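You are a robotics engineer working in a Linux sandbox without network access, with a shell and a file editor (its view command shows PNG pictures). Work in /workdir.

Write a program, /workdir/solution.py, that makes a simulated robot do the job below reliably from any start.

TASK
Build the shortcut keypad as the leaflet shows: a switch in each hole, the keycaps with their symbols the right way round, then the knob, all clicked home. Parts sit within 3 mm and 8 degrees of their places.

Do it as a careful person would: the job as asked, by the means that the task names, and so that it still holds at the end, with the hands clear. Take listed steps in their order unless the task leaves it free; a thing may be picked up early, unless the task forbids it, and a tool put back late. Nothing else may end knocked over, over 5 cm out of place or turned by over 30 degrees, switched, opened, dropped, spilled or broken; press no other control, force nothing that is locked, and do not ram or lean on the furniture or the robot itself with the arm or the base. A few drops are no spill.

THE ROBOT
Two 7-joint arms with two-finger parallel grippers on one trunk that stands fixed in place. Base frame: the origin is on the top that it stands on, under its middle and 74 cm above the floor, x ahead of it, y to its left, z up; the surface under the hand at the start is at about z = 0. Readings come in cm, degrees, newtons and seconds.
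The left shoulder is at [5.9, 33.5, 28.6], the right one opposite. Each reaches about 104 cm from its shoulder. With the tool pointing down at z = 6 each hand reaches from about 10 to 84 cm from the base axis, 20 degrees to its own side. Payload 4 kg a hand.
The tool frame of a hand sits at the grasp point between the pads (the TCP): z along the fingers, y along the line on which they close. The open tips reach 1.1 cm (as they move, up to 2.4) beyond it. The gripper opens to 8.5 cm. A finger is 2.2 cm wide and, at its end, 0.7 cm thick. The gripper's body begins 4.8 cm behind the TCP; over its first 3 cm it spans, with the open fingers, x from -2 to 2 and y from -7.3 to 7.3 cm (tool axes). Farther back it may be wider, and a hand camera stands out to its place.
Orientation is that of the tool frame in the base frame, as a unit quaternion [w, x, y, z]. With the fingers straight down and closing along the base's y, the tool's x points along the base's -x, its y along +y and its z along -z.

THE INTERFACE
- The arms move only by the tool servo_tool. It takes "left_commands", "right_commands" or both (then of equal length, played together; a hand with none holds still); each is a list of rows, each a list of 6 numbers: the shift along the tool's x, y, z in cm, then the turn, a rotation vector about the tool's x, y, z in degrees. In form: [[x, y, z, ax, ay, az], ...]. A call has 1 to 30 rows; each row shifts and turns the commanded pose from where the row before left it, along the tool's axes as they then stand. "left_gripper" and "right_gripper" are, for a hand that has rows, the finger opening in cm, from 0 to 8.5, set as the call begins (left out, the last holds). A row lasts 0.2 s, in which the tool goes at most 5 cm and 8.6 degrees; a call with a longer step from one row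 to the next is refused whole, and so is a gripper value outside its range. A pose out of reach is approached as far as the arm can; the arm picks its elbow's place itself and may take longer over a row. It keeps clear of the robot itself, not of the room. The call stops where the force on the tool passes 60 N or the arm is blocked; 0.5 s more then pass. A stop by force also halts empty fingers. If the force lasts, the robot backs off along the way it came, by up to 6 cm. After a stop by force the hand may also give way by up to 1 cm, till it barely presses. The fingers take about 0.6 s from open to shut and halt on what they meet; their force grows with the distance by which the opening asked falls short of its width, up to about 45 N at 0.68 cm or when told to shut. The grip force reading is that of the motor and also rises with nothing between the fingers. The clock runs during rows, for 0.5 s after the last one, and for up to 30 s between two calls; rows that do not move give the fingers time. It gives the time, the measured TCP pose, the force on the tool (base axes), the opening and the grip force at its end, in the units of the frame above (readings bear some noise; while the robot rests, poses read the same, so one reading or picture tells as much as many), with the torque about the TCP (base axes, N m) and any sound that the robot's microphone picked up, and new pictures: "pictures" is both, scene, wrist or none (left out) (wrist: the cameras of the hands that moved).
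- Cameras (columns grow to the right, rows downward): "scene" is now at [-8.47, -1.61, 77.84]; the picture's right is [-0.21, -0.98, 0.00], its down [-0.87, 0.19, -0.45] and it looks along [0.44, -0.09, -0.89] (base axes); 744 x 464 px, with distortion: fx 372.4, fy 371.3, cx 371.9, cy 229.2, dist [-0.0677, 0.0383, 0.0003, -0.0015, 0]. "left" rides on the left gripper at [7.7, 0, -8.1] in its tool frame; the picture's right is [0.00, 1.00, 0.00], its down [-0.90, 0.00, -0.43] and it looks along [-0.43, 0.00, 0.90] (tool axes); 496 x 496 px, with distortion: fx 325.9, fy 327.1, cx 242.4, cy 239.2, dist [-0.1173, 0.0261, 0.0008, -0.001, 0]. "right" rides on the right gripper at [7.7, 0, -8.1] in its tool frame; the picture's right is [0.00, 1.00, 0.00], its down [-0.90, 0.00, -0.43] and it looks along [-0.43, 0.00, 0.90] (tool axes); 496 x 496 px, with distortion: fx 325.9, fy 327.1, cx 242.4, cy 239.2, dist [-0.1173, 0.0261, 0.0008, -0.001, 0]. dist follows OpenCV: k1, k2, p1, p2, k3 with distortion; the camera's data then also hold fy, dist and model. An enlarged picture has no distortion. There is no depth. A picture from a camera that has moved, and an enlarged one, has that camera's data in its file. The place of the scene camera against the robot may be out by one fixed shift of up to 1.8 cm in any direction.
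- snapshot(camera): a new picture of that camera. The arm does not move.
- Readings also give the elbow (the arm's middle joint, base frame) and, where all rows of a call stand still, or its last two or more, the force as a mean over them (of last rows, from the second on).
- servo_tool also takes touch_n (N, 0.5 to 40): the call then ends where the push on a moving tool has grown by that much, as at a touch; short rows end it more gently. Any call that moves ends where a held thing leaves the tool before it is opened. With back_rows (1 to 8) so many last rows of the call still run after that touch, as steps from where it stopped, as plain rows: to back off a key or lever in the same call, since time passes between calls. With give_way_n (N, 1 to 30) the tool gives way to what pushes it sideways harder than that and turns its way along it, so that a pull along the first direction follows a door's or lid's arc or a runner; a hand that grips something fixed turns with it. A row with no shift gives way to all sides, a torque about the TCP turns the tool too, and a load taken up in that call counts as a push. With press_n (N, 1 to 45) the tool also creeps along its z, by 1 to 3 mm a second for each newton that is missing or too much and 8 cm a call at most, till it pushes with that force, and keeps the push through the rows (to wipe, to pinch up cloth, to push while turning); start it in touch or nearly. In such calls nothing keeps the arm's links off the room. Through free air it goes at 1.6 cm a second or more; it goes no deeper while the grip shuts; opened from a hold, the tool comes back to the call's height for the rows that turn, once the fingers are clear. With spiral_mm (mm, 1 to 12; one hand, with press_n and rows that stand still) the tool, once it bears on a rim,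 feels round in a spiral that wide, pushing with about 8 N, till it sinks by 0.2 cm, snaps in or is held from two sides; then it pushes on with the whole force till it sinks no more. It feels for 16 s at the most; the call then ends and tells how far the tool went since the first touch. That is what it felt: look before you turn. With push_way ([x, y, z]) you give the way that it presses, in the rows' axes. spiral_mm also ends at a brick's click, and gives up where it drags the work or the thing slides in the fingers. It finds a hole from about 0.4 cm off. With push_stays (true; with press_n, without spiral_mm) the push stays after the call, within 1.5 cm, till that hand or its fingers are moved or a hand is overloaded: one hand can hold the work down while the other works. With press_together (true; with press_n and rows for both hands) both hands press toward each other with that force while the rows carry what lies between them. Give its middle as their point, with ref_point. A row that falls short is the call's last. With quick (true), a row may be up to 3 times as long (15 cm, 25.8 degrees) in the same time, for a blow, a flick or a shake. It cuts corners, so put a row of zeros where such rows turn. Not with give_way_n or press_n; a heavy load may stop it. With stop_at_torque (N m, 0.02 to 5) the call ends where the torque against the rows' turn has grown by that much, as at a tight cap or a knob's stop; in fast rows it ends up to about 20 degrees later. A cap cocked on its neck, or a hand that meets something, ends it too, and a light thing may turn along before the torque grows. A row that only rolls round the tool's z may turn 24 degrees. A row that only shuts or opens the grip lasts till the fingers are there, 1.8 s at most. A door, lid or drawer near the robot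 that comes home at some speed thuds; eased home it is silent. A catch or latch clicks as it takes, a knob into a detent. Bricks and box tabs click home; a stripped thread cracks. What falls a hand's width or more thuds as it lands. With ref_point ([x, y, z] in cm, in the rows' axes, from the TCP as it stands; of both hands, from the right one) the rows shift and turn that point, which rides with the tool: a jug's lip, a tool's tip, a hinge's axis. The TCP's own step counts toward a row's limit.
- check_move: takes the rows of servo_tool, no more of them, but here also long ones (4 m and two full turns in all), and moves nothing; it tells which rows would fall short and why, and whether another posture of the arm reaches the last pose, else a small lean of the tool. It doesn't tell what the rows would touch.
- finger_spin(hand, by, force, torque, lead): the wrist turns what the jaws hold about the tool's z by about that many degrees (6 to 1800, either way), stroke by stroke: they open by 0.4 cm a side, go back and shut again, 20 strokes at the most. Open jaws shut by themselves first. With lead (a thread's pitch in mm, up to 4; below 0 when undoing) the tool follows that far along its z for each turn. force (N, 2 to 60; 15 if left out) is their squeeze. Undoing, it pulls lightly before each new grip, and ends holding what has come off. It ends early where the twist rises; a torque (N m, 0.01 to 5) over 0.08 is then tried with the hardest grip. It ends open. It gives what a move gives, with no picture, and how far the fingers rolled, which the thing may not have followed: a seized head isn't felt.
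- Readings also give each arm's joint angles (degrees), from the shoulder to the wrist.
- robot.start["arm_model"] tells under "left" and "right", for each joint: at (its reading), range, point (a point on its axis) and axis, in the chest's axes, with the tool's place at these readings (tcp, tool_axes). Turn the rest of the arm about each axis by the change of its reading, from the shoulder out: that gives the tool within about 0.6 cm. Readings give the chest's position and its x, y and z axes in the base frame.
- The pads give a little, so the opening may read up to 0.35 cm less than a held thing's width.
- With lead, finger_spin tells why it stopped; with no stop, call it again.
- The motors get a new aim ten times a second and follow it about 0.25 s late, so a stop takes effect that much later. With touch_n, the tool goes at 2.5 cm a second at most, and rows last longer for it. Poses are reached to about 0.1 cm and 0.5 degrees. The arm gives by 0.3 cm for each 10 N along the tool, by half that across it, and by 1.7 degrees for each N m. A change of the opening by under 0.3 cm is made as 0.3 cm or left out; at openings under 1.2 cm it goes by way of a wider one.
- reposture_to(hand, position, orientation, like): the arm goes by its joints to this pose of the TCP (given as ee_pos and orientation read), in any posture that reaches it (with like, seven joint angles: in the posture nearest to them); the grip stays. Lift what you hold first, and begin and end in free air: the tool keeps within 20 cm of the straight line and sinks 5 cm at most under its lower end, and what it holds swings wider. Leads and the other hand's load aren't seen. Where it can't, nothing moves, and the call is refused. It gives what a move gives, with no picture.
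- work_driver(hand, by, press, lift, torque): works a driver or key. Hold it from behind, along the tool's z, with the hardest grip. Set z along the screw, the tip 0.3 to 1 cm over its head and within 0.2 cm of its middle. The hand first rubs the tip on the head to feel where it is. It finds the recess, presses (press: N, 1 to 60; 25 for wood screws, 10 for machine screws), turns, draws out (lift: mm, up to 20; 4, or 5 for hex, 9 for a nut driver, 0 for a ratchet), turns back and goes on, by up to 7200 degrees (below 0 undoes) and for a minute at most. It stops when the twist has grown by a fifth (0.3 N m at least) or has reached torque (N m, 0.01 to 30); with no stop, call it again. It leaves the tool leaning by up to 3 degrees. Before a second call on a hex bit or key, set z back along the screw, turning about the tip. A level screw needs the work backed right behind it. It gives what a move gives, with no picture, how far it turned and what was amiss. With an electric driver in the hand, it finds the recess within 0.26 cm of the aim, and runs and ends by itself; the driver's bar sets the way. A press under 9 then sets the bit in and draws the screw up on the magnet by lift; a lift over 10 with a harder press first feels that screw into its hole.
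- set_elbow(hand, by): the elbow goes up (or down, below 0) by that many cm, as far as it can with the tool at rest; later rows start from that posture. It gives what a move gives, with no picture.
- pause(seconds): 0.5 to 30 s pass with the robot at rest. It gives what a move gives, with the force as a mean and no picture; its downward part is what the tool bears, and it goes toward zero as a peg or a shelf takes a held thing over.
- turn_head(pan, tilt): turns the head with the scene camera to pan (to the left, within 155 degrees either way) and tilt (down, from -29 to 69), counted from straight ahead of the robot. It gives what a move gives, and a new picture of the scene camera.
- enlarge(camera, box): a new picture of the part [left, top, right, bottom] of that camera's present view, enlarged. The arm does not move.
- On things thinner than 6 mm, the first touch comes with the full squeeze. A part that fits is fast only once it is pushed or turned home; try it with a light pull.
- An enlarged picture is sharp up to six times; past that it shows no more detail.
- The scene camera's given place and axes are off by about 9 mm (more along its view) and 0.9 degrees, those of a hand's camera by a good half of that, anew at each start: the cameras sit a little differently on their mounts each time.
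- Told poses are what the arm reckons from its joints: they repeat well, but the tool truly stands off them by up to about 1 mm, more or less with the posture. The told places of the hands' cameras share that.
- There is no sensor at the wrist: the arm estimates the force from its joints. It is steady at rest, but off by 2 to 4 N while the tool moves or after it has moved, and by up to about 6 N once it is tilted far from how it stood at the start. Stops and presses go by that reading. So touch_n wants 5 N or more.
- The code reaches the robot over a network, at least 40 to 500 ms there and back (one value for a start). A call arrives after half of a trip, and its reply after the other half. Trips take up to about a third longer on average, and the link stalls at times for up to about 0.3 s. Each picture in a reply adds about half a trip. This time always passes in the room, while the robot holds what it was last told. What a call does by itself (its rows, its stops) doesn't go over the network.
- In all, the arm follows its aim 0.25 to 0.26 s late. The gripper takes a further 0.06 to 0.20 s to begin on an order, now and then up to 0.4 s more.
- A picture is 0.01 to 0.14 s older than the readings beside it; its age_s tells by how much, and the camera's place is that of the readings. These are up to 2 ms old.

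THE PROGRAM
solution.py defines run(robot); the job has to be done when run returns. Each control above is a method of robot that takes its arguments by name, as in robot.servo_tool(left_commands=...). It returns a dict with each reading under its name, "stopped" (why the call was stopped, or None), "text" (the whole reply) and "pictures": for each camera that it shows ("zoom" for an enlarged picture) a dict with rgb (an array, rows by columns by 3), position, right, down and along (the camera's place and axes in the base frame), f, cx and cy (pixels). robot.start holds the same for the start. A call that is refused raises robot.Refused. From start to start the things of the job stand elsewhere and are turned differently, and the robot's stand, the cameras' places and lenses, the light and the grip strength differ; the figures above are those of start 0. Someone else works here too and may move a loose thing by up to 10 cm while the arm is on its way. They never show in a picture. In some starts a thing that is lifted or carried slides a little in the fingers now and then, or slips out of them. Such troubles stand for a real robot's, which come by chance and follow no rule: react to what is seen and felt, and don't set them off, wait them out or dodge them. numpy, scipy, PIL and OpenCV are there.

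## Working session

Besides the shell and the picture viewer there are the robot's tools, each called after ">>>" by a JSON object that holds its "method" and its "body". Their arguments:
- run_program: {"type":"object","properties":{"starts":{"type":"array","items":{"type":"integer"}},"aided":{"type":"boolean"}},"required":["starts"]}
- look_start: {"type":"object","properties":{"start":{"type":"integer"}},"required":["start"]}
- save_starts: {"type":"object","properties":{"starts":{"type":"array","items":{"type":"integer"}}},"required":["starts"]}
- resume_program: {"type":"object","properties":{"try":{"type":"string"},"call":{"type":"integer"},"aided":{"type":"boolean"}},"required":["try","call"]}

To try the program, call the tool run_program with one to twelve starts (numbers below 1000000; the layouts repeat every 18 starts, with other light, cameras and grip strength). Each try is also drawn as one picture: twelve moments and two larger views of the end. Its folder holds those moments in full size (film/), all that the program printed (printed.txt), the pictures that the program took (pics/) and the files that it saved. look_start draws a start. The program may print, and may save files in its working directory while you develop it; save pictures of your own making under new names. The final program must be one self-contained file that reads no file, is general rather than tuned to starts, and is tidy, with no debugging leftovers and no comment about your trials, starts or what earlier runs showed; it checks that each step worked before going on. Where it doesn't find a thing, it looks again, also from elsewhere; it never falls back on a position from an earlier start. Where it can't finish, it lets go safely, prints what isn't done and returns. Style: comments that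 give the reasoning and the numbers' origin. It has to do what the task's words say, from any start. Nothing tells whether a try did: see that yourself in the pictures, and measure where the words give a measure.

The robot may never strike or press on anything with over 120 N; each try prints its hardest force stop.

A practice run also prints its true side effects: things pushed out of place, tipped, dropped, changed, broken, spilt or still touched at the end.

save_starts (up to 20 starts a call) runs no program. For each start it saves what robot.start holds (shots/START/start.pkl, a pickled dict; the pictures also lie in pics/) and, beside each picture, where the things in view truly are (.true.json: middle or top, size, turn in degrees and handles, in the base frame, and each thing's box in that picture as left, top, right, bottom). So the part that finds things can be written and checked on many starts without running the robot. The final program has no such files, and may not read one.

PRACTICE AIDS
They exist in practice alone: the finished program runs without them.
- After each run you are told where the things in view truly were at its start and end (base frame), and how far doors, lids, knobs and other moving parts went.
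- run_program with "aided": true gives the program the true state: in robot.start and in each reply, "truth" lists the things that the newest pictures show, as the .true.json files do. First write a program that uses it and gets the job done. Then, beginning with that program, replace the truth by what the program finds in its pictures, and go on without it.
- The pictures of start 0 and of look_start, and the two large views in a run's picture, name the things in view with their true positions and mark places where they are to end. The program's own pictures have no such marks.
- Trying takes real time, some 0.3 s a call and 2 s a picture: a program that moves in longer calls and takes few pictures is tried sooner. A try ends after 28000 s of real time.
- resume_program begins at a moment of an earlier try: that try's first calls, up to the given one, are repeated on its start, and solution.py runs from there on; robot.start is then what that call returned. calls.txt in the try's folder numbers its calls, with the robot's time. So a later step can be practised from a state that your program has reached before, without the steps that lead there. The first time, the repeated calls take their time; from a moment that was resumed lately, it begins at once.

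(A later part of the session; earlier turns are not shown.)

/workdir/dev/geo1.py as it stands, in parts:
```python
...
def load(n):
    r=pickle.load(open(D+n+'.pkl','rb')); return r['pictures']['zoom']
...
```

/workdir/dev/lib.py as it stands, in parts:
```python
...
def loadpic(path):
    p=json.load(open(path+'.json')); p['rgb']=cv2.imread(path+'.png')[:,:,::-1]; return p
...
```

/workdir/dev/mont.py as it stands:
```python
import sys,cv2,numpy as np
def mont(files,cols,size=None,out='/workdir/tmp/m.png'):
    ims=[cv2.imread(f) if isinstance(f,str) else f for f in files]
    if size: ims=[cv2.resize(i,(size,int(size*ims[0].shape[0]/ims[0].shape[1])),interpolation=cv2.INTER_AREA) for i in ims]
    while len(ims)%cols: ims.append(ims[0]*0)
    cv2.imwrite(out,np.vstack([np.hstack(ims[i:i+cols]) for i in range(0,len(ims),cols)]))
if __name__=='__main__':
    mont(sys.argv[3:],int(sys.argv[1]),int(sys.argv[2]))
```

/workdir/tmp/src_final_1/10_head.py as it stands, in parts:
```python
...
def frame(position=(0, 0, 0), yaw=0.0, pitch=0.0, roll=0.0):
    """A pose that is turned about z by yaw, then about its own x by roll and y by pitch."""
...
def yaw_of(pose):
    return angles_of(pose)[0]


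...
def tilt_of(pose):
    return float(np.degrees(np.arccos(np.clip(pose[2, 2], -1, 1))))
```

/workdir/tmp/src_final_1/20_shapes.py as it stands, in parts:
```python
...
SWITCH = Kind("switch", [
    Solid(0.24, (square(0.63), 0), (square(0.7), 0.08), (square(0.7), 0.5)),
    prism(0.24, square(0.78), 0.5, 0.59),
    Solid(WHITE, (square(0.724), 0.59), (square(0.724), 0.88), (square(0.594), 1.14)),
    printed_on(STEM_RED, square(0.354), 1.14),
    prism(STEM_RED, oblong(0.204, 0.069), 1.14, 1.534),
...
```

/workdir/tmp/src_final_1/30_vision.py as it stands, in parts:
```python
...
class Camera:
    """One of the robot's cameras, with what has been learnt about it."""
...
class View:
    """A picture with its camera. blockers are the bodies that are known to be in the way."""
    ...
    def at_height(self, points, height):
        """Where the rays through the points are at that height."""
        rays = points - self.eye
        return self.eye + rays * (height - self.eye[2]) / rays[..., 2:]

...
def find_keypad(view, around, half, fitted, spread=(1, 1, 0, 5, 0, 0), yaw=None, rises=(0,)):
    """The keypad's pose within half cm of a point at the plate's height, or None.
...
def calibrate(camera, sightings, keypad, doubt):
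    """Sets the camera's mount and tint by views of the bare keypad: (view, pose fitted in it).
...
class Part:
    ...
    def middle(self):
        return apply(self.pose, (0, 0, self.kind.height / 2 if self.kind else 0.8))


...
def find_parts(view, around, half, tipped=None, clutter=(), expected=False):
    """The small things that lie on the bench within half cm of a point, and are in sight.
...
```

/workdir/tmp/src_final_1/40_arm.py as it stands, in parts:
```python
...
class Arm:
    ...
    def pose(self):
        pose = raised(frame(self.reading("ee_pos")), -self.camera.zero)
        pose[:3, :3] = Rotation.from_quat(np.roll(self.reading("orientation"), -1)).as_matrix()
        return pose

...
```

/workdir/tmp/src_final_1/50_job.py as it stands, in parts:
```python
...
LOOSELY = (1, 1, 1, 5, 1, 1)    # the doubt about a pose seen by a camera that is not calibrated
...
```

```bash
cd /workdir && cat src/30_vision.py | cut -c1-200 | tail -n +421
```

```text
def on_the_bench(kind, tilts):
    """The poses of a part's middle as it rests at these tilts, at every turn."""
    for tilt in tilts:
        height = -lowest(kind.shape, centred(kind, frame(pitch=tilt)))
        for yaw in range(0, 360 // kind.symmetry if tilt in (0, 180) else 360, 15):
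            yield frame((0, 0, height), yaw, tilt)


def every_way(kind, height):
    """Poses of a part's middle that are about 20 degrees apart in all directions."""
    for tilt in range(0, 181, 20):
        for yaw in np.linspace(0, 360, int(1 + 17 * np.sin(np.radians(tilt))), endpoint=False):
            for spin in range(0, 360 // kind.symmetry, 18):
                yield frame((0, 0, height), yaw, tilt) @ frame(yaw=spin)


def same_hue(colours, kind):
    """Whether the colours are within 10 degrees of the kind's, as directions in RGB space."""
    return unit(colours) @ unit(kind.shape[0].colour) > 0.985


def recognise(view, point, ground, kind, postures):
    """Readings of the blot at a point as that kind of part, best first; none for other colours.

    The part is drawn in each posture and slid over the picture. The score is the share of the
    blot's difference from the bare ground, a function of a grid, that the drawing accounts for.
    """
    step = float(np.clip(view.pixel_size(point), 0.07, 0.1))
    plane = facing(view.eye, point)
    patch, inner = plane_grid(plane, 2.3, 2.3, step), plane_grid(plane, 1.5, 1.5, step)
    seen = view.at_grid(patch)[0]
    if same_hue(seen[np.linalg.norm(patch - point, axis=2) < 1.5], kind).mean() < 0.06:
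        return []
    odd = ((seen - ground(patch)) ** 2).sum(axis=2)
    gain = odd - (seen ** 2).sum(axis=2)
    round_blot = (np.linalg.norm(inner - point, axis=2) < 1.5).astype(np.float32)
    blot = cv2.matchTemplate(odd, round_blot, cv2.TM_CCORR).max()
    margin, parts = (len(patch) - len(inner)) // 2, []
    for posture in postures:
        pose = centred(kind, shifted(posture, point - posture[:3, 3]))
        drawn, which = render([(kind.shape, pose)], view.eye, inner)
        mask = (which == 0).astype(np.float32)
        drawn = cv2.GaussianBlur(drawn, (0, 0), 0.7) * (
            mask / (cv2.GaussianBlur(mask, (0, 0), 0.7) + 1e-6))[..., None]
        # The light differs from place to place, but not so much that white passes as black.
        overlap, power = cv2.matchTemplate(seen, drawn, cv2.TM_CCORR), (drawn ** 2).sum()
        light = np.clip(overlap / power, 0.35 * view.white, 1.8 * view.white)
        score = (cv2.matchTemplate(gain, mask, cv2.TM_CCORR)
                 + light * (2 * overlap - light * power)) / blot
        row, column = np.unravel_index(score.argmax(), score.shape)
        middle = apply(plane, ((column - margin) * step, (row - margin) * step, 0))
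        middle = view.at_height(middle, posture[2, 3])
        parts.append(Part(kind, shifted(pose, middle - point), float(score[row, column])))
    return sorted((part for part in parts if part.score > 0.28), key=lambda part: -part.score)


def refine(view, part, spread):
    """The part with its edges fitted, and scored by how well the picture then agrees."""
    shape, pixel = part.kind.shape, view.pixel_size(part.middle)
    reaches = np.maximum(np.array([0.16, 0.1, 0.05]) / pixel, 1.5)
    pose, support = fit_edges(view, shape, part.pose, spread, reaches)
    # The outline says nothing about the symbol's way round.
    turns = [pose @ frame(yaw=yaw) for yaw in range(0, 360 // part.kind.symmetry, 90)]
    scores = [likeness(view, shape, turned) for turned in turns]
    result = Part(part.kind, turns[np.argmax(scores)], (part.score + support + max(scores)) / 3)
    result.dbg = (round(part.score, 2), round(support, 2), np.round(scores, 2).tolist())  #dbg
    return result


def in_sight(view, point):
    """Whether a part with its middle there would be in the picture, and mostly uncovered."""
    outline = apply(facing(view.eye, point), np.c_[disc(1.3, 8), np.zeros(8)])
    which, _, _, depth = cast(view.blockers, view.eye, np.vstack([point, outline]))
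    hidden = (which >= 0) & (depth < 1 + 1.0 / np.linalg.norm(point - view.eye))
    return not hidden[0] and hidden.sum() <= 3 and view.inside(view.project(outline)).all()


def bare_ground(top):
    """A view from above, in cells of 0.1 cm, with the small things wiped out."""
    # A median over 5 cm keeps a mat's edges, but not a narrow strip between two mats. Such a
    # strip is restored by medians along lines, 6.4 cm long.
    levels = np.clip(top, 0, 255).astype(np.uint8)
    bare = cv2.medianBlur(levels, 51).astype(np.float32)
    least = 0.4 * np.linalg.norm(top - bare, axis=2)
    padded = np.pad(levels, ((32, 32), (32, 32), (0, 0)), mode="edge")
    for step in disc(8, 16)[:8]:
        starts = np.round(32 + np.outer(range(-4, 5), step)).astype(int)
        line = np.stack([padded[y:y + top.shape[0], x:x + top.shape[1]] for x, y in starts], axis=-1)
        along = np.sort(line, kind="stable")[..., 4]
        miss = np.linalg.norm(top - along, axis=2)
        bare[miss < least] = along[miss < least]
        least = np.minimum(least, miss)
    return bare


def find_blots(view, around, half, known=(), kind=None):
    """Where the view differs from the bare ground and from the known bodies on it; with a kind,
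    only by that kind's hue.

    Gives such points within half cm of a point and at its height, the plainest first, and a
    function that gives the colours that were to be expected at a grid.
    """
    step = 0.1
    grid = plane_grid(frame(around), half + 3, half + 3, step)
    top, visible = view.at_grid(grid)
    drawn, which = render(known, view.eye, grid)
    drawn[which < 0] = (np.median(top[which < 0], axis=0) + 1) / 128
    drawn[which >= 0] *= view.white / 128
    drawn = cv2.GaussianBlur(drawn, (0, 0), 0.6)
    # Dividing by the drawing leaves only the light, the ground's pattern and what is unknown.
    bare = bare_ground(top / drawn) * drawn
    if kind is not None:
        # A symbol or a stem, up to 1 cm wide, counts with the hue round it.
        hued = cv2.dilate(same_hue(top, kind).astype(np.uint8), np.ones((11, 11)))
        other_hue = cv2.erode(hued, np.ones((9, 9))) == 0
        bare[other_hue] = top[other_hue]
    odd = np.linalg.norm(top - bare, axis=2) / (bare.mean(axis=2) + 20)
    heat = cv2.GaussianBlur(np.minimum(odd, 0.7) * visible, (0, 0), 0.55 / step)

    def ground(points):
        cells = (view.at_height(points, around[2]) - grid[0, 0])[..., :2] / step
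        return cv2.remap(bare, cells.astype(np.float32), None, cv2.INTER_LINEAR,
                         borderMode=cv2.BORDER_REPLICATE)

    find_blots.dbg = top, bare, heat  #dbg
    points = [grid[peak] for peak in local_peaks(heat, 19, 0.17)]
    return [point for point in points if np.abs(point - around).max() < half], ground


def find_parts(view, around, half, tipped=None, clutter=(), expected=False):
    """The small things that lie on the bench within half cm of a point, and are in sight.

    Parts are taken to stand upright, but for those of the kind that may have tipped over. On
    its back or side a part is easily confused, so known clutter is never read as one. It can
    also show nothing but a blank face, which is enough if it is expected at that point.
    """
    def refined(readings, spread):
        # A triangle fits its symbol at three turns; only the outline tells them apart.
        for reading in readings[:4]:
            part = refine(view, reading, spread)
            yield part
            if part.score > 0.85:
                return

    blots, ground = find_blots(view, np.r_[around[:2], 0.8], half)
    parts = []
    for point in (point for point in blots if in_sight(view, point)):
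        upright = [recognise(view, point, ground, kind, on_the_bench(kind, [0])) for kind in KINDS]
        upright = sorted(filter(None, upright), key=lambda readings: -readings[0].score)
        options = [part for readings in upright[:2] for part in refined(readings, UPRIGHT)]
        if (tipped and all(part.score < SURE or part.kind is tipped for part in options)
                and all(np.linalg.norm(point - thing.middle) > 1.2 for thing in clutter)):
            postures = on_the_bench(tipped, tipped.rests)
            options += refined(recognise(view, point, ground, tipped, postures), TIPPED)
        part = max(options, key=lambda part: part.score, default=None)
        if options: note("   blot", point[:2].round(1), [(o.kind.name[:6], round(tilt_of(o.pose)), round(o.score, 2), o.dbg) for o in sorted(options, key=lambda o: -o.score)[:2]], level=3)  #dbg
        awaited = expected and part and part.kind is tipped and np.linalg.norm(point - around) < 2.5
        if part is None or part.score < (PLAUSIBLE if awaited else LIKELY):
            part = Part(None, frame((*point[:2], 0)), 0.0)
        parts.append(part)
    # A part and its shadow can make two blots.
    parts.sort(key=lambda part: -part.score)
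    return [part for index, part in enumerate(parts)
            if all(np.linalg.norm(part.middle - other.middle) > 1 for other in parts[:index])]


def find_stray(view, kind, keypad, fitted, loose=()):
    """A part of that kind that lies on or against the keypad in any posture, or None.

    Loose parts that are known to be of other kinds are not taken for it.
    """
    hand, built = view.blockers, [(keypad_shape(fitted), keypad)]
    view = copy.copy(view)
    view.blockers = hand + built
    blots, ground = find_blots(view, keypad[:3, 3], 11, built, kind)
    options = []
    for point in blots:
        off_the_plate = (np.abs(apply(inverse(keypad), point)[:2]) - PLATE_HALF).max()
        if off_the_plate > 3.5 or cast(hand, view.eye, point[None])[0] >= 0:
            continue
        # The part's middle is about 0.8 cm over the low or the high things that are seen round it.
        beside = point + np.c_[disc(0.9, 12), np.zeros(12)]
        which, _, _, depth = cast(built, view.eye, beside)
        floor = np.where(which < 0, 0, view.eye[2] + (point[2] - view.eye[2]) * depth)
        low, high = np.percentile(floor, (20, 70))
        for height in np.linspace(low, high, 1 + int((high - low) / 0.9)) + 0.8:
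            middle = view.at_height(point, height)
            readings = recognise(view, middle, ground, kind, every_way(kind, height))
            found = [refine(view, reading, ANYHOW) for reading in readings[:12]]
            options += found
            note("   stray?", point.round(1), round(height, 1), [(o.middle.round(1).tolist(), round(tilt_of(o.pose)), round(o.score, 2), o.dbg) for o in sorted(found, key=lambda o: -o.score)[:1]], lev
    others = [part.middle for part in loose if part.kind not in (None, kind)]
    options = [part for part in options
               if all(np.linalg.norm(part.middle - other) > 1.3 for other in others)]
    best = max(options, key=lambda part: part.score, default=None)
    return best if best and best.score > PLAUSIBLE else None
```

```bash
cd /workdir && cat dev/lib.py | tail -n +1 | sed -n '1,80p' | cut -c1-220 | tail -25; cat dev/held_set.py | cut -c1-220; cat dev/stats.py | cut -c1-200; cat dev/inject_drop.py | cut -c1-200; du -sh runs; df -h /workdir | tail -1
```

```text
def loadpic(path):
    p=json.load(open(path+'.json')); p['rgb']=cv2.imread(path+'.png')[:,:,::-1]; return p
def tool_of(r,h):
    q=r[h+'_orientation']; T=frame(r[h+'_ee_pos']); T[:3,:3]=Rotation.from_quat([*q[1:],q[0]]).as_matrix(); return T
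def overlay(view,bodies,scale=1,im=None,col=(255,0,255)):
    if im is None: im=cv2.resize(np.clip(view.image,0,255).astype(np.uint8)[:,:,::-1],None,fx=scale,fy=scale,interpolation=cv2.INTER_CUBIC)
    for shape,pose in bodies:
        P=apply(pose,edge_points(shape,max(2*view.pixel_size(pose[:3,3]),.03))[0]); w,_,_,d=cast([(shape,pose)],view.eye,P)
        for u in view.project(P[d>0.998]): cv2.circle(im,tuple(np.round(((u+.5)*scale-.5)*16).astype(int)),6,col,-1,cv2.LINE_AA,4)
    return im
def truth(st):
    T={}
    for c in ['scene','left','right']:
        for t in json.load(open(f'/workdir/shots/{st%18}/pics/000_{c}.true.json'))['things']: T[(t['name'],tuple(t['centre']))]=t
    return list(T.values())
import re
def cams(run):
    C={}
    for l in open(run+'/log.txt'):
        m=re.search(r'calibrate (\w+) \d+ \[(.*?)\] rms px \S+ \[(.*?)\] (\S+)',l)
        if m:
            c=Camera(None,m[1]); c.mount=nudge(np.array(m[2].split(),float)); c.tint=np.array(m[3].split(),float); c.zero=float(m[4]); C[m[1]]=c
        m=re.search(r'  keypad \((.*?)\|(.*?)\)',l)
        if m and 'K' not in C or m and 'scene' not in C: C['K']=frame(np.array(m[1].split(),float),float(m[2].split()[0]))
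    return C
exec(open('dev/lib.py').read())
def held_set(run):
    C=cams(run); st=int(run.split('start')[1]); s=pickle.load(open(f'shots/{st%18}/start.pkl','rb'))
    pics=[f[:-5] for f in sorted(glob.glob(run+'/pics/*_zoom.json'),key=lambda f:int(os.path.basename(f).split('_')[0])) if json.load(open(f))['position'][2]<50]
    out=[]; kind=None; hand=None; i=0
    for l in open(run+'/log.txt'):
        if '=== step' in l: kind=next(k for k in KINDS if k.name==' '.join(l.split()[4:]))
        m=re.search(r' plan (\w+) ',l)
        if m: hand=m[1]
        m=re.search(r'gripped \S+ \((.*?)\|(.*?)\)',l)
        m=re.search(r'held \[(.*?)\] \[(.*?)\] moved \[(.*?)\] (\S+) (\S+)',l)
        if m:
            p,a,d=[np.array(m[k].split(),float) for k in (1,2,3)]
            yaw=a[0] if kind is KNOB else round(a[0]/90)*90
            held=frame(p-d)@frame(pitch=180)@frame(yaw=yaw); i+=1
            pic=loadpic(pics[i-1]); v=View(pic,C[hand])
            plain=loadpic(sorted(glob.glob(run+f'/pics/*_{hand}.png'))[0][:-4])
            tool=v.told@inverse(View(s['pictures'][hand],lens()).told)@tool_of(s,hand)
            v.blockers=[(finger_shape(float(m[5])),tool)]
            out.append(dict(run=run,i=i,kind=kind,view=v,tool=tool,held=held,gap=float(m[5]),score=float(m[4]),path=pics[i-1],hand=hand))
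    return out
if __name__=='__main__':
    S=[e for r in sys.argv[1:] for e in held_set(r)]
    bad=[e for e in S if e['score']<0.56 or e['kind'] is KNOB]
    seen=set(); ims=[]
    for e in bad:
        key=(e['run'],e['kind'].name,e['hand'])
        if key in seen: continue
        seen.add(key)
        e['view'].image=e['view'].image*1.5
        im=overlay(e['view'],[(e['kind'].shape,e['tool']@e['held'])]+e['view'].blockers)
        h,w=im.shape[:2]; im=im[int(h*.25):int(h*.85),int(w*.2):int(w*.8)]
        f=f'tmp/h{len(ims)}.png'; cv2.imwrite(f,im); ims.append(f); print(key,e['i'],e['score'],w)
    os.system('python dev/mont.py 4 400 '+' '.join(ims))
import sys,re,numpy as np,collections
np.set_printoptions(suppress=True,precision=3,linewidth=200)
A=lambda s:np.array(s.split(),float)
R=collections.defaultdict(list)
for run in sys.argv[1:]:
    cur={}; F=collections.Counter()
    for l in open(run+'/log.txt'):
        if '=== step' in l: k=l.split()[-1]; cur={}
        if m:=re.search(r'held \[(.*?)\] \[(.*?)\] moved \[(.*?)\] (\S+)',l): cur.update(moved=A(m[3]),ang=A(m[2]),sup=float(m[4]))
        if (m:=re.search(r'keypad fit \((.*?)\|',l)) and 'touch' not in cur: cur['kz']=A(m[1])[2]-1.6
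        if m:=re.search(r' touch \[(.*?)\]',l): cur['touch']=A(m[1])
        if m:=re.search(r'home\? .*?\[(.*?)\] (\S+) \((.*?), (.*?), \[(.*?)\]',l): cur['home']=[float(m[4]),max(map(float,m[5].split(',')))]
        if (m:=re.search(r'pressed (\d+) True \[(.*?)\]',l)) and 'home' in cur and 'touch' in cur:
            F[k[:3],m[1]]+=1; R[k].append([*cur['moved'],cur['ang'][1],cur['sup'],cur['kz'],*cur['touch'],A(m[2])[2],*cur['home']])
    print(run,dict(F))
print('      moved xyz, pitch, sup, kz, touch xyz, pressed z, home sup, like')
for k,v in R.items():
    v=np.array(v); print(k,len(v)); print(' mean',v.mean(0)); print(' std ',v.std(0)); print(' min ',v.min(0)); print(' max ',v.max(0))
    print(' touch+movedz',(v[:,8]+v[:,2]).std().round(3),'touch-movedz',(v[:,8]-v[:,2]).std().round(3),'with kz',(v[:,8]+v[:,2]+v[:,5]).std().round(3), 'touch-pressed',(v[:,8]-v[:,9]).mean().round(3),

# practice only: lets each part fall once on or near the keypad
_insert=Builder.insert; _done=set(); _rng=None
def _dropping(self,arm,place):
    global _rng
    if _rng is None: _rng=np.random.default_rng(int(abs(self.keypad[0,3])*1000))
    n=len(self.fitted)
    if n in _done or n in (0,1,3,5): return _insert(self,arm,place)
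    _done.add(n)
    at=apply(self.keypad,(_rng.uniform(-7.5,7.5),_rng.uniform(-5,5),0)); goal=arm.pose.copy(); goal[:2,3]=at[:2]
    if self.headroom(arm,[goal],3.0)<1: return _insert(self,arm,place)
    arm.move_near(goal); v=_rng.normal(0,1.0,2); asked=arm.asked
    note('INJECT drop',arm.load[0].name,apply(inverse(self.keypad),at).round(1),v.round(1))
    try: arm.servo([[*v.tolist(),0,0,0,0]]*2+[STILL],asked+1.0)
    except Trouble: pass
    arm.set_gap(asked)
    raise Trouble('injected')
Builder.insert=_dropping
3.1G	runs
/dev/vda        252G  4.6G   77G   6% /
```

```bash
cd /workdir && python - <<'E'
import cv2,numpy as np,json
P='runs/031_start805/pics/'
ims=[]
for n,(x,y) in (('171_right',(221,150)),('205_right',(87,217)),('459_left',(247,247)),('485_left',(247,277)),('497_left',(245,249)),('523_left',(240,227)),('532_right',(238,236))):
    im=cv2.imread(P+n+'.png'); ims.append(cv2.resize(im[y-32:y+32,x-32:x+32],None,fx=4,fy=4,interpolation=cv2.INTER_CUBIC))
    j=json.load(open(P+n+'.json')); print(n,j['position'],j['along'],j['right'])
cv2.imwrite('tmp/m.png',np.hstack(ims))
E
```

```text
171_right [36.47, 6.1, 21.62] [0.0212, -0.4319, -0.9016] [0.9987, 0.0516, -0.0011]
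205_right [43.61, 9.42, 17.2] [0.0303, -0.4305, -0.902] [0.9973, 0.0734, -0.0016]
459_left [43.41, -0.3, 17.08] [-0.4133, 0.1072, -0.9043] [-0.2401, -0.9708, -0.0053]
485_left [55.97, -4.93, 17.19] [-0.4305, 0.0467, -0.9014] [-0.1022, -0.9947, -0.0027]
497_left [38.46, -3.94, 17.1] [0.4259, -0.0072, -0.9048] [0.0076, 1.0, -0.0044]
523_left [38.67, -17.66, 17.27] [0.0429, 0.4301, -0.9017] [-0.9953, 0.097, -0.001]
532_right [39.58, -19.01, 17.09] [-0.0028, 0.4308, -0.9025] [-1.0, -0.0077, -0.0005]
```

View /workdir/tmp/m.png

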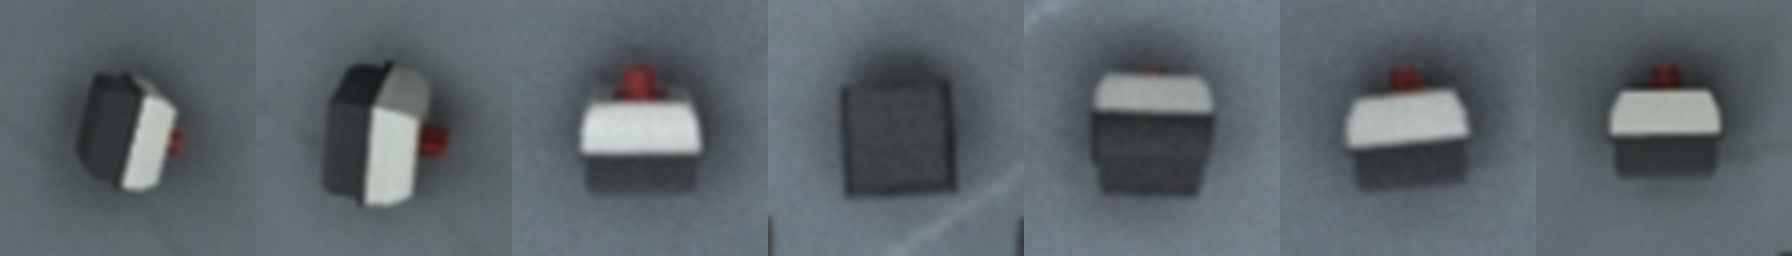

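```bash
cd /workdir && sed -n 1,14p dev/lib.py | cut -c1-200; cat > dev/recal.py <<'E'
exec(open('dev/lib.py').read())
def pics_of(run,hand=None):
    fs=sorted([f[:-5] for f in glob.glob(run+'/pics/*.json') if 'true' not in f and '/000_' not in f],key=lambda f:int(os.path.basename(f).split('_')[0]))
    return [f for f in fs if hand is None or f.endswith(hand)]
def recal(run,hand,around):
    """calibrates a hand camera from a try's own first pictures"""
    fs=pics_of(run); z=next(i for i,f in enumerate(fs) if f.endswith('zoom'))
    fs=[f for f in fs[:z] if f.endswith(hand)][-5:]
    c=Camera(None,hand); S=[]
    for f in fs:
        v=View(loadpic(f),c); p=find_keypad(v,np.r_[around[:2],1.6],5,[],LOOSELY)
        if p is not None: S.append((v,p))
    seen=frame((*S[0][1][:2,3],1.6),yaw_of(S[0][1]))
    K,sup=calibrate(c,S,seen,(2,2,5))
    return c,K,sup
E
cat > tmp/t.py <<'E'
exec(open('dev/recal.py').read())
run='runs/031_start805'
LEVEL=0
for hand,names in (('left',['459_left','485_left','497_left','523_left']),('right',['171_right','205_right','532_right'])):
    c,K,sup=recal(run,hand,(48.3,-16.1)); print(hand,K[:3,3].round(2),sup,c.white)
    for n in names:
        v=View(loadpic(run+'/pics/'+n),c)
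        P=v.at_height(v.eye+v.pose[:3,2],0.8)
        LEVEL=3
        print(n,'tool x dir',np.degrees(np.arctan2(-v.pose[1,2],-v.pose[0,2])).round())
        for p in find_parts(v,P,9,SWITCH,expected=True):
            if p.kind is SWITCH and tilt_of(p.pose)>10: print('   ->',p.middle.round(2),round(tilt_of(p.pose)),'stem dir',np.degrees(np.arctan2(p.pose[1,2],p.pose[0,2])).round(),round(p.score,2))
        LEVEL=0
E
python tmp/t.py 2>&1 | grep -v "blot.*\(keycap\|teal\|yellow\|knob\|blue\)" | cut -c1-260
```

```text
import glob,pickle,json,time,sys,os
LEVEL=1
def note(*a,level=1):
    if level<=LEVEL: print(*[(x[:3,3].round(2),angles_of(x).round(1)) if getattr(x,'shape',None)==(4,4) else x for x in a])
for f in sorted(glob.glob('/workdir/src/[1-8]*.py')): exec(compile(open(f).read(),f,'exec'))
sys.path.insert(0,'/workdir/dev')
from mont import mont
def lens(c=None):
    m=np.eye(4)
    if c is not None: m[:3,3]=c[:3]; m[:3,:3]=Rotation.from_rotvec(c[3:6],degrees=True).as_matrix()
    c=Camera(None,'x'); c.mount=m; return c
def loadpic(path):
    p=json.load(open(path+'.json')); p['rgb']=cv2.imread(path+'.png')[:,:,::-1]; return p
def tool_of(r,h):
left [ 48.39 -16.23   1.6 ] 1.0 242.71848401664306
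459_left tool x dir -14.0
   blot [36.1  1.4] [('switch', 100, 0.79, (0.68, 0.74, [0.94])), ('switch', 79, 0.66, (0.65, 0.65, [0.68]))]
   -> [36.1   1.52  0.73] 100 stem dir -13.0 0.79
485_left tool x dir -6.0
   blot [46.6 -4.1] [('switch', 137, 0.61, (0.79, 0.88, [0.17])), ('switch', 0, 0.39, (0.58, 0.46, [0.13]))]
   blot [ 46.4 -11.9] [('switch', 0, 0.64, (0.35, 0.71, [0.86])), ('switch', 0, 0.57, (0.28, 0.53, [0.9]))]
   -> [46.28 -4.03  0.7 ] 137 stem dir 179.0 0.61
497_left tool x dir 180.0
   blot [46.3 -4.1] [('switch', 140, 0.84, (0.64, 0.93, [0.96])), ('switch', 138, 0.68, (0.54, 0.58, [0.91]))]
   blot [ 48. -12.] [('switch', 0, 0.6, (0.28, 0.65, [0.88]))]
   -> [46.08 -4.1   0.73] 140 stem dir 179.0 0.84
523_left tool x dir -95.0
   blot [ 39.5 -11.2] [('switch', 99, 0.74, (0.62, 0.66, [0.93])), ('switch', 80, 0.63, (0.63, 0.37, [0.88]))]
   blot [ 47.1 -18.5] [('switch', 0, 0.68, (0.58, 0.56, [0.92])), ('switch', 0, 0.67, (0.54, 0.58, [0.9]))]
   blot [ 47.7 -11.3] [('switch', 0, 0.63, (0.46, 0.56, [0.87])), ('switch', 0, 0.61, (0.44, 0.53, [0.86]))]
   blot [ 47.3 -15.9] [('switch', 0, 0.65, (0.54, 0.52, [0.9])), ('switch', 0, 0.65, (0.5, 0.55, [0.89]))]
   blot [ 47.6 -13.3] [('switch', 0, 0.59, (0.42, 0.45, [0.9])), ('switch', 0, 0.57, (0.37, 0.48, [0.88]))]
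   blot [41.8 -5.5] [('switch', 138, 0.43, (0.46, 0.54, [0.29])), ('switch', 137, 0.27, (0.37, 0.24, [0.19]))]
   -> [ 39.6  -11.25   0.73] 99 stem dir -90.0 0.74
right [ 48.19 -16.06   1.6 ] 0.938139581395814 208.38381580315664
171_right tool x dir 94.0
   blot [35.6  1.7] [('switch', 102, 0.9, (0.73, 0.98, [0.97]))]
   blot [38.2 -7.3] [('switch', 0, 0.87, (0.69, 0.97, [0.95])), ('white ', 0, 0.5, (0.44, 0.48, [0.57, 0.57]))]
   blot [44.2  1.8] [('switch', 0, 0.85, (0.63, 0.98, [0.94])), ('switch', 0, 0.84, (0.6, 0.98, [0.94]))]
   -> [35.81  1.67  0.72] 102 stem dir -14.0 0.9
205_right tool x dir 95.0
   blot [35.7  1.5] [('switch', 103, 0.9, (0.74, 0.99, [0.96]))]
   blot [44.2  1.8] [('switch', 0, 0.87, (0.69, 0.96, [0.96])), ('white ', 0, 0.48, (0.36, 0.59, [0.49, 0.47]))]
   blot [49.  -1.4] [('switch', 0, 0.65, (0.35, 0.91, [0.69])), ('switch', 0, 0.65, (0.37, 0.89, [0.68]))]
   -> [35.83  1.67  0.74] 103 stem dir -13.0 0.9
532_right tool x dir -89.0
   blot [ 39.3 -11. ] [('switch', 99, 0.76, (0.68, 0.69, [0.92])), ('switch', 79, 0.65, (0.62, 0.49, [0.84]))]
   blot [ 46.8 -18.3] [('switch', 0, 0.7, (0.54, 0.65, [0.9])), ('switch', 0, 0.68, (0.52, 0.6, [0.9]))]
   blot [ 47.  -15.7] [('switch', 0, 0.69, (0.53, 0.65, [0.9])), ('switch', 0, 0.67, (0.46, 0.66, [0.89]))]
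   blot [ 47.4 -11.1] [('switch', 0, 0.66, (0.45, 0.67, [0.87])), ('switch', 0, 0.65, (0.45, 0.62, [0.88]))]
   blot [ 47.2 -13.2] [('switch', 0, 0.66, (0.44, 0.68, [0.87])), ('switch', 0, 0.64, (0.38, 0.66, [0.87]))]
   -> [ 39.4  -11.15   0.73] 99 stem dir -89.0 0.76
```

```bash
cd /workdir && cat > dev/seq.py <<'E'
import glob,os,json,sys
for run in sys.argv[1:]:
    pics=sorted([f for f in glob.glob(run+'/pics/*.json') if '/000_' not in f and 'true' not in f],key=lambda f:int(os.path.basename(f).split('_')[0]))
    calls=[l.split() for l in open(run+'/calls.txt') if l.split()[0].isdigit()]
    pc=[(int(c[0]),c[1]) for c in calls if c[-1] in('snapshot','enlarge','turn_head')]
    print(run,len(pics),len(pc))
    out=[]
    for p,c in zip(pics,pc):
        n=os.path.basename(p)[:-5]; z=json.load(open(p))['position'][2]
        k=n.split('_')[1][0]
        out.append(('Z' if z>50 else 'z') if k=='z' else n.split('_')[0]+k)
    print(' '.join(out))
E
python dev/seq.py runs/031_start{602,1114,108,218,914,1205}
```

```text
runs/031_start602 139 139
013s 018l 022s 028l 037l 043l 048l 054l 059l 069r 078r 085r 090r 096r 101r 104s Z 106s Z Z Z Z Z Z Z Z Z 123l z 138l 147l 158l z 172l 183l 194l z 209l 216l 227l z 241l 253l 264l 278l 283l 291l 296l 303l 311l z 324l 332l 346r z 359r 372r 382r z 396r 403r 414r z 427r 436r 446r z 460r 467r 477r 494r 500r z 514r 526r 944r 997r 1003r z 1017r 1024r 1033s Z Z Z Z Z Z Z Z Z 1047r z 1060r 1068r 1080r z 1093r 1100r 1115l 1128l 1132l 1149l 1154l z 1168l 1175l 1186l 1204l 1209l z 1222l 1230l 1241l z 1254l 1266l 1275s Z Z Z Z Z Z Z Z Z 1289r z 1302r 1309r 1322l z 1336l 1348l 1358l z 1371l 1384l
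runs/031_start1114 145 145
011s 016l 023s 028l 037l 043l 048l 054l 058l 067r 077r 084r 089r 095r 099r 103s Z 105s Z Z Z Z Z Z Z Z Z 121r z 135r 145r 156r z 170r 179r 191r z 205r 214r 224r z 239r 246r 257r 278r 284r 301r 307r z 320r 328r 338r z 352r 365r 375r z 389r 398r 408r 422r 427r 433r 441r 447r 454r 480r 485r 511r 527l 553l 558l 583l 588l z 602l 609l 618s Z Z Z Z Z Z Z Z Z 632r 658r 671r z 685r 692r 704l z 719l 726l 739r z 753r 760r 770r z 783r 790r 802r z 815r 823r 833r z 847r 854r 863s Z Z Z Z Z Z Z Z Z 878r 895r 901r z 915r 925r 935r z 948r 960r 971r z 984r 991r 1001r z 1014r 1022r 1032r z 1045r 1052r
runs/031_start108 110 110
011s 016l 020s 025l 034l 040l 045l 051l 057l 067r 076r 083r 088r 094r 099r 102s Z 104s Z Z Z Z Z Z Z Z Z 121l 136l 138l 159l 166l z 180l 193l 204l z 218l 228l 239l z 253l 265l 276l z 290l 297l 308l z 322l 330l 344r z 358r 370r 381r z 395r 404r 415r z 428r 437r 447r 464r 470r z 484r 492r 502r z 516r 524r 539l z 552l 564l 577l z 591l 599l 609l z 622l 630l 640l z 655l 664l 675l 677l z 690l 701l 711l z 724l 731l 742l z 755l 762l 773l z 788l 800l 810l z 824l 831l
runs/031_start218 137 137
012s 020l 026s 031l 040l 047l 051l 058l 062l 074r 083r 089r 094r 100r 104r 109r 114s Z 116s Z Z Z Z Z Z Z Z Z 132r z 146r 154r 166r z 180r 188r 199r z 213r 226r 237r z 251r 264r 275r z 288r 301r 312r z 326r 336r 347r z 360r 373r 384r z 397r 406r 421l 434l 436l 443l 449l 457l 463l 469s Z Z Z Z Z Z Z Z Z 487l 514l 519l z 533l 545l 556l z 569l 576l 593r 611r 618r z 632r 640r 652r z 665r 678r 689r z 702r 710r 720r z 733r 741r 752r 768r 774r z 788r 795r 805r z 818r 829r 837s Z Z Z Z Z Z Z Z Z 851r z 864r 871r 881r z 895r 902r 912r z 925r 934r
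runs/031_start914 116 116
011s 019l 025s 030l 039l 045l 050l 056l 060l 072r 081r 088r 093r 099r 104r 107s Z 109s Z Z Z Z Z Z Z Z Z 126r z 140r 154r 165r z 179r 187r 198r z 212r 220r 231r z 245r 252r 263r 284r 288r 295r 303r 309r 315r z 328r 341r 352r z 365r 373r 383r z 397r 409r 424l 426l z 440l 449l 459l 476l 481l 506l 511l z 525l 537l 548l 567l 573l z 587l 599l 613r z 628r 635r 647r z 661r 668r 680r z 693r 702r 714r z 728r 735r 746r z 761r 769r 779r z 792r 803r 813r z 826r 835r 847r z 861r 873r 884r z 897r 904r
runs/031_start1205 111 111
012s 020l 026s 031l 040l 047l 052l 058l 063l 074r 083r 090r 095r 101r 106r 109s Z 111s Z Z Z Z Z Z Z Z Z 128l z 142l 153l 164l z 178l 187l 198l z 212l 220l 231l z 246l 258l 269l z 282l 289l 291l 302l z 315l 324l 334l z 348l 357l 367l 372l z 385l 398l 413r z 426r 434r 445r 463r 468r z 482r 494r 504r z 520r 528r 541r 560r 566r z 579r 587r 598r z 611r 624r 636r z 651r 664r 675r 694r 699r z 712r 724r 736r z 749r 759r 770r z 783r 795r 805r z 821r 829r 840r z 854r 866r
```

```bash
cd /workdir && python - <<'E'
import itertools
L=[l.split() for l in open('runs/031_start602/calls.txt') if l.split()[0].isdigit()]
out=[]
for k,g in itertools.groupby(L[470:960],key=lambda l:l[-1]):
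    g=list(g); out.append(f'{g[0][0]}@{g[0][1]}:{k[:5]}x{len(g)}')
print(' '.join(out))
E
P=runs/031_start602/pics; python dev/mont.py 4 480 $P/253_left.png $P/264_left.png $P/278_left.png $P/283_left.png $P/526_right.png $P/944_right.png $P/997_right.png $P/1003_right.png $P/1115_left.png $P/1128_left.png $P/1132_left.png $P/1149_left.png
```

```text
471@678.8:servox8 479@689.1:pausex1 480@689.4:snapsx1 481@691.1:servox5 486@698.8:checkx1 487@701.0:servox2 489@703.3:checkx403 892@803.2:servox2 894@806.5:pausex1 895@806.7:snapsx1 896@808.4:checkx34 930@817.4:servox7 937@829.7:checkx1 938@832.4:servox5 943@843.3:checkx1 944@844.8:servox2 946@847.5:pausex1 947@847.7:snapsx1 948@849.0:checkx2 950@851.3:servox2 952@854.6:pausex1 953@854.8:snapsx1 954@855.9:checkx2 956@857.2:servox5
```

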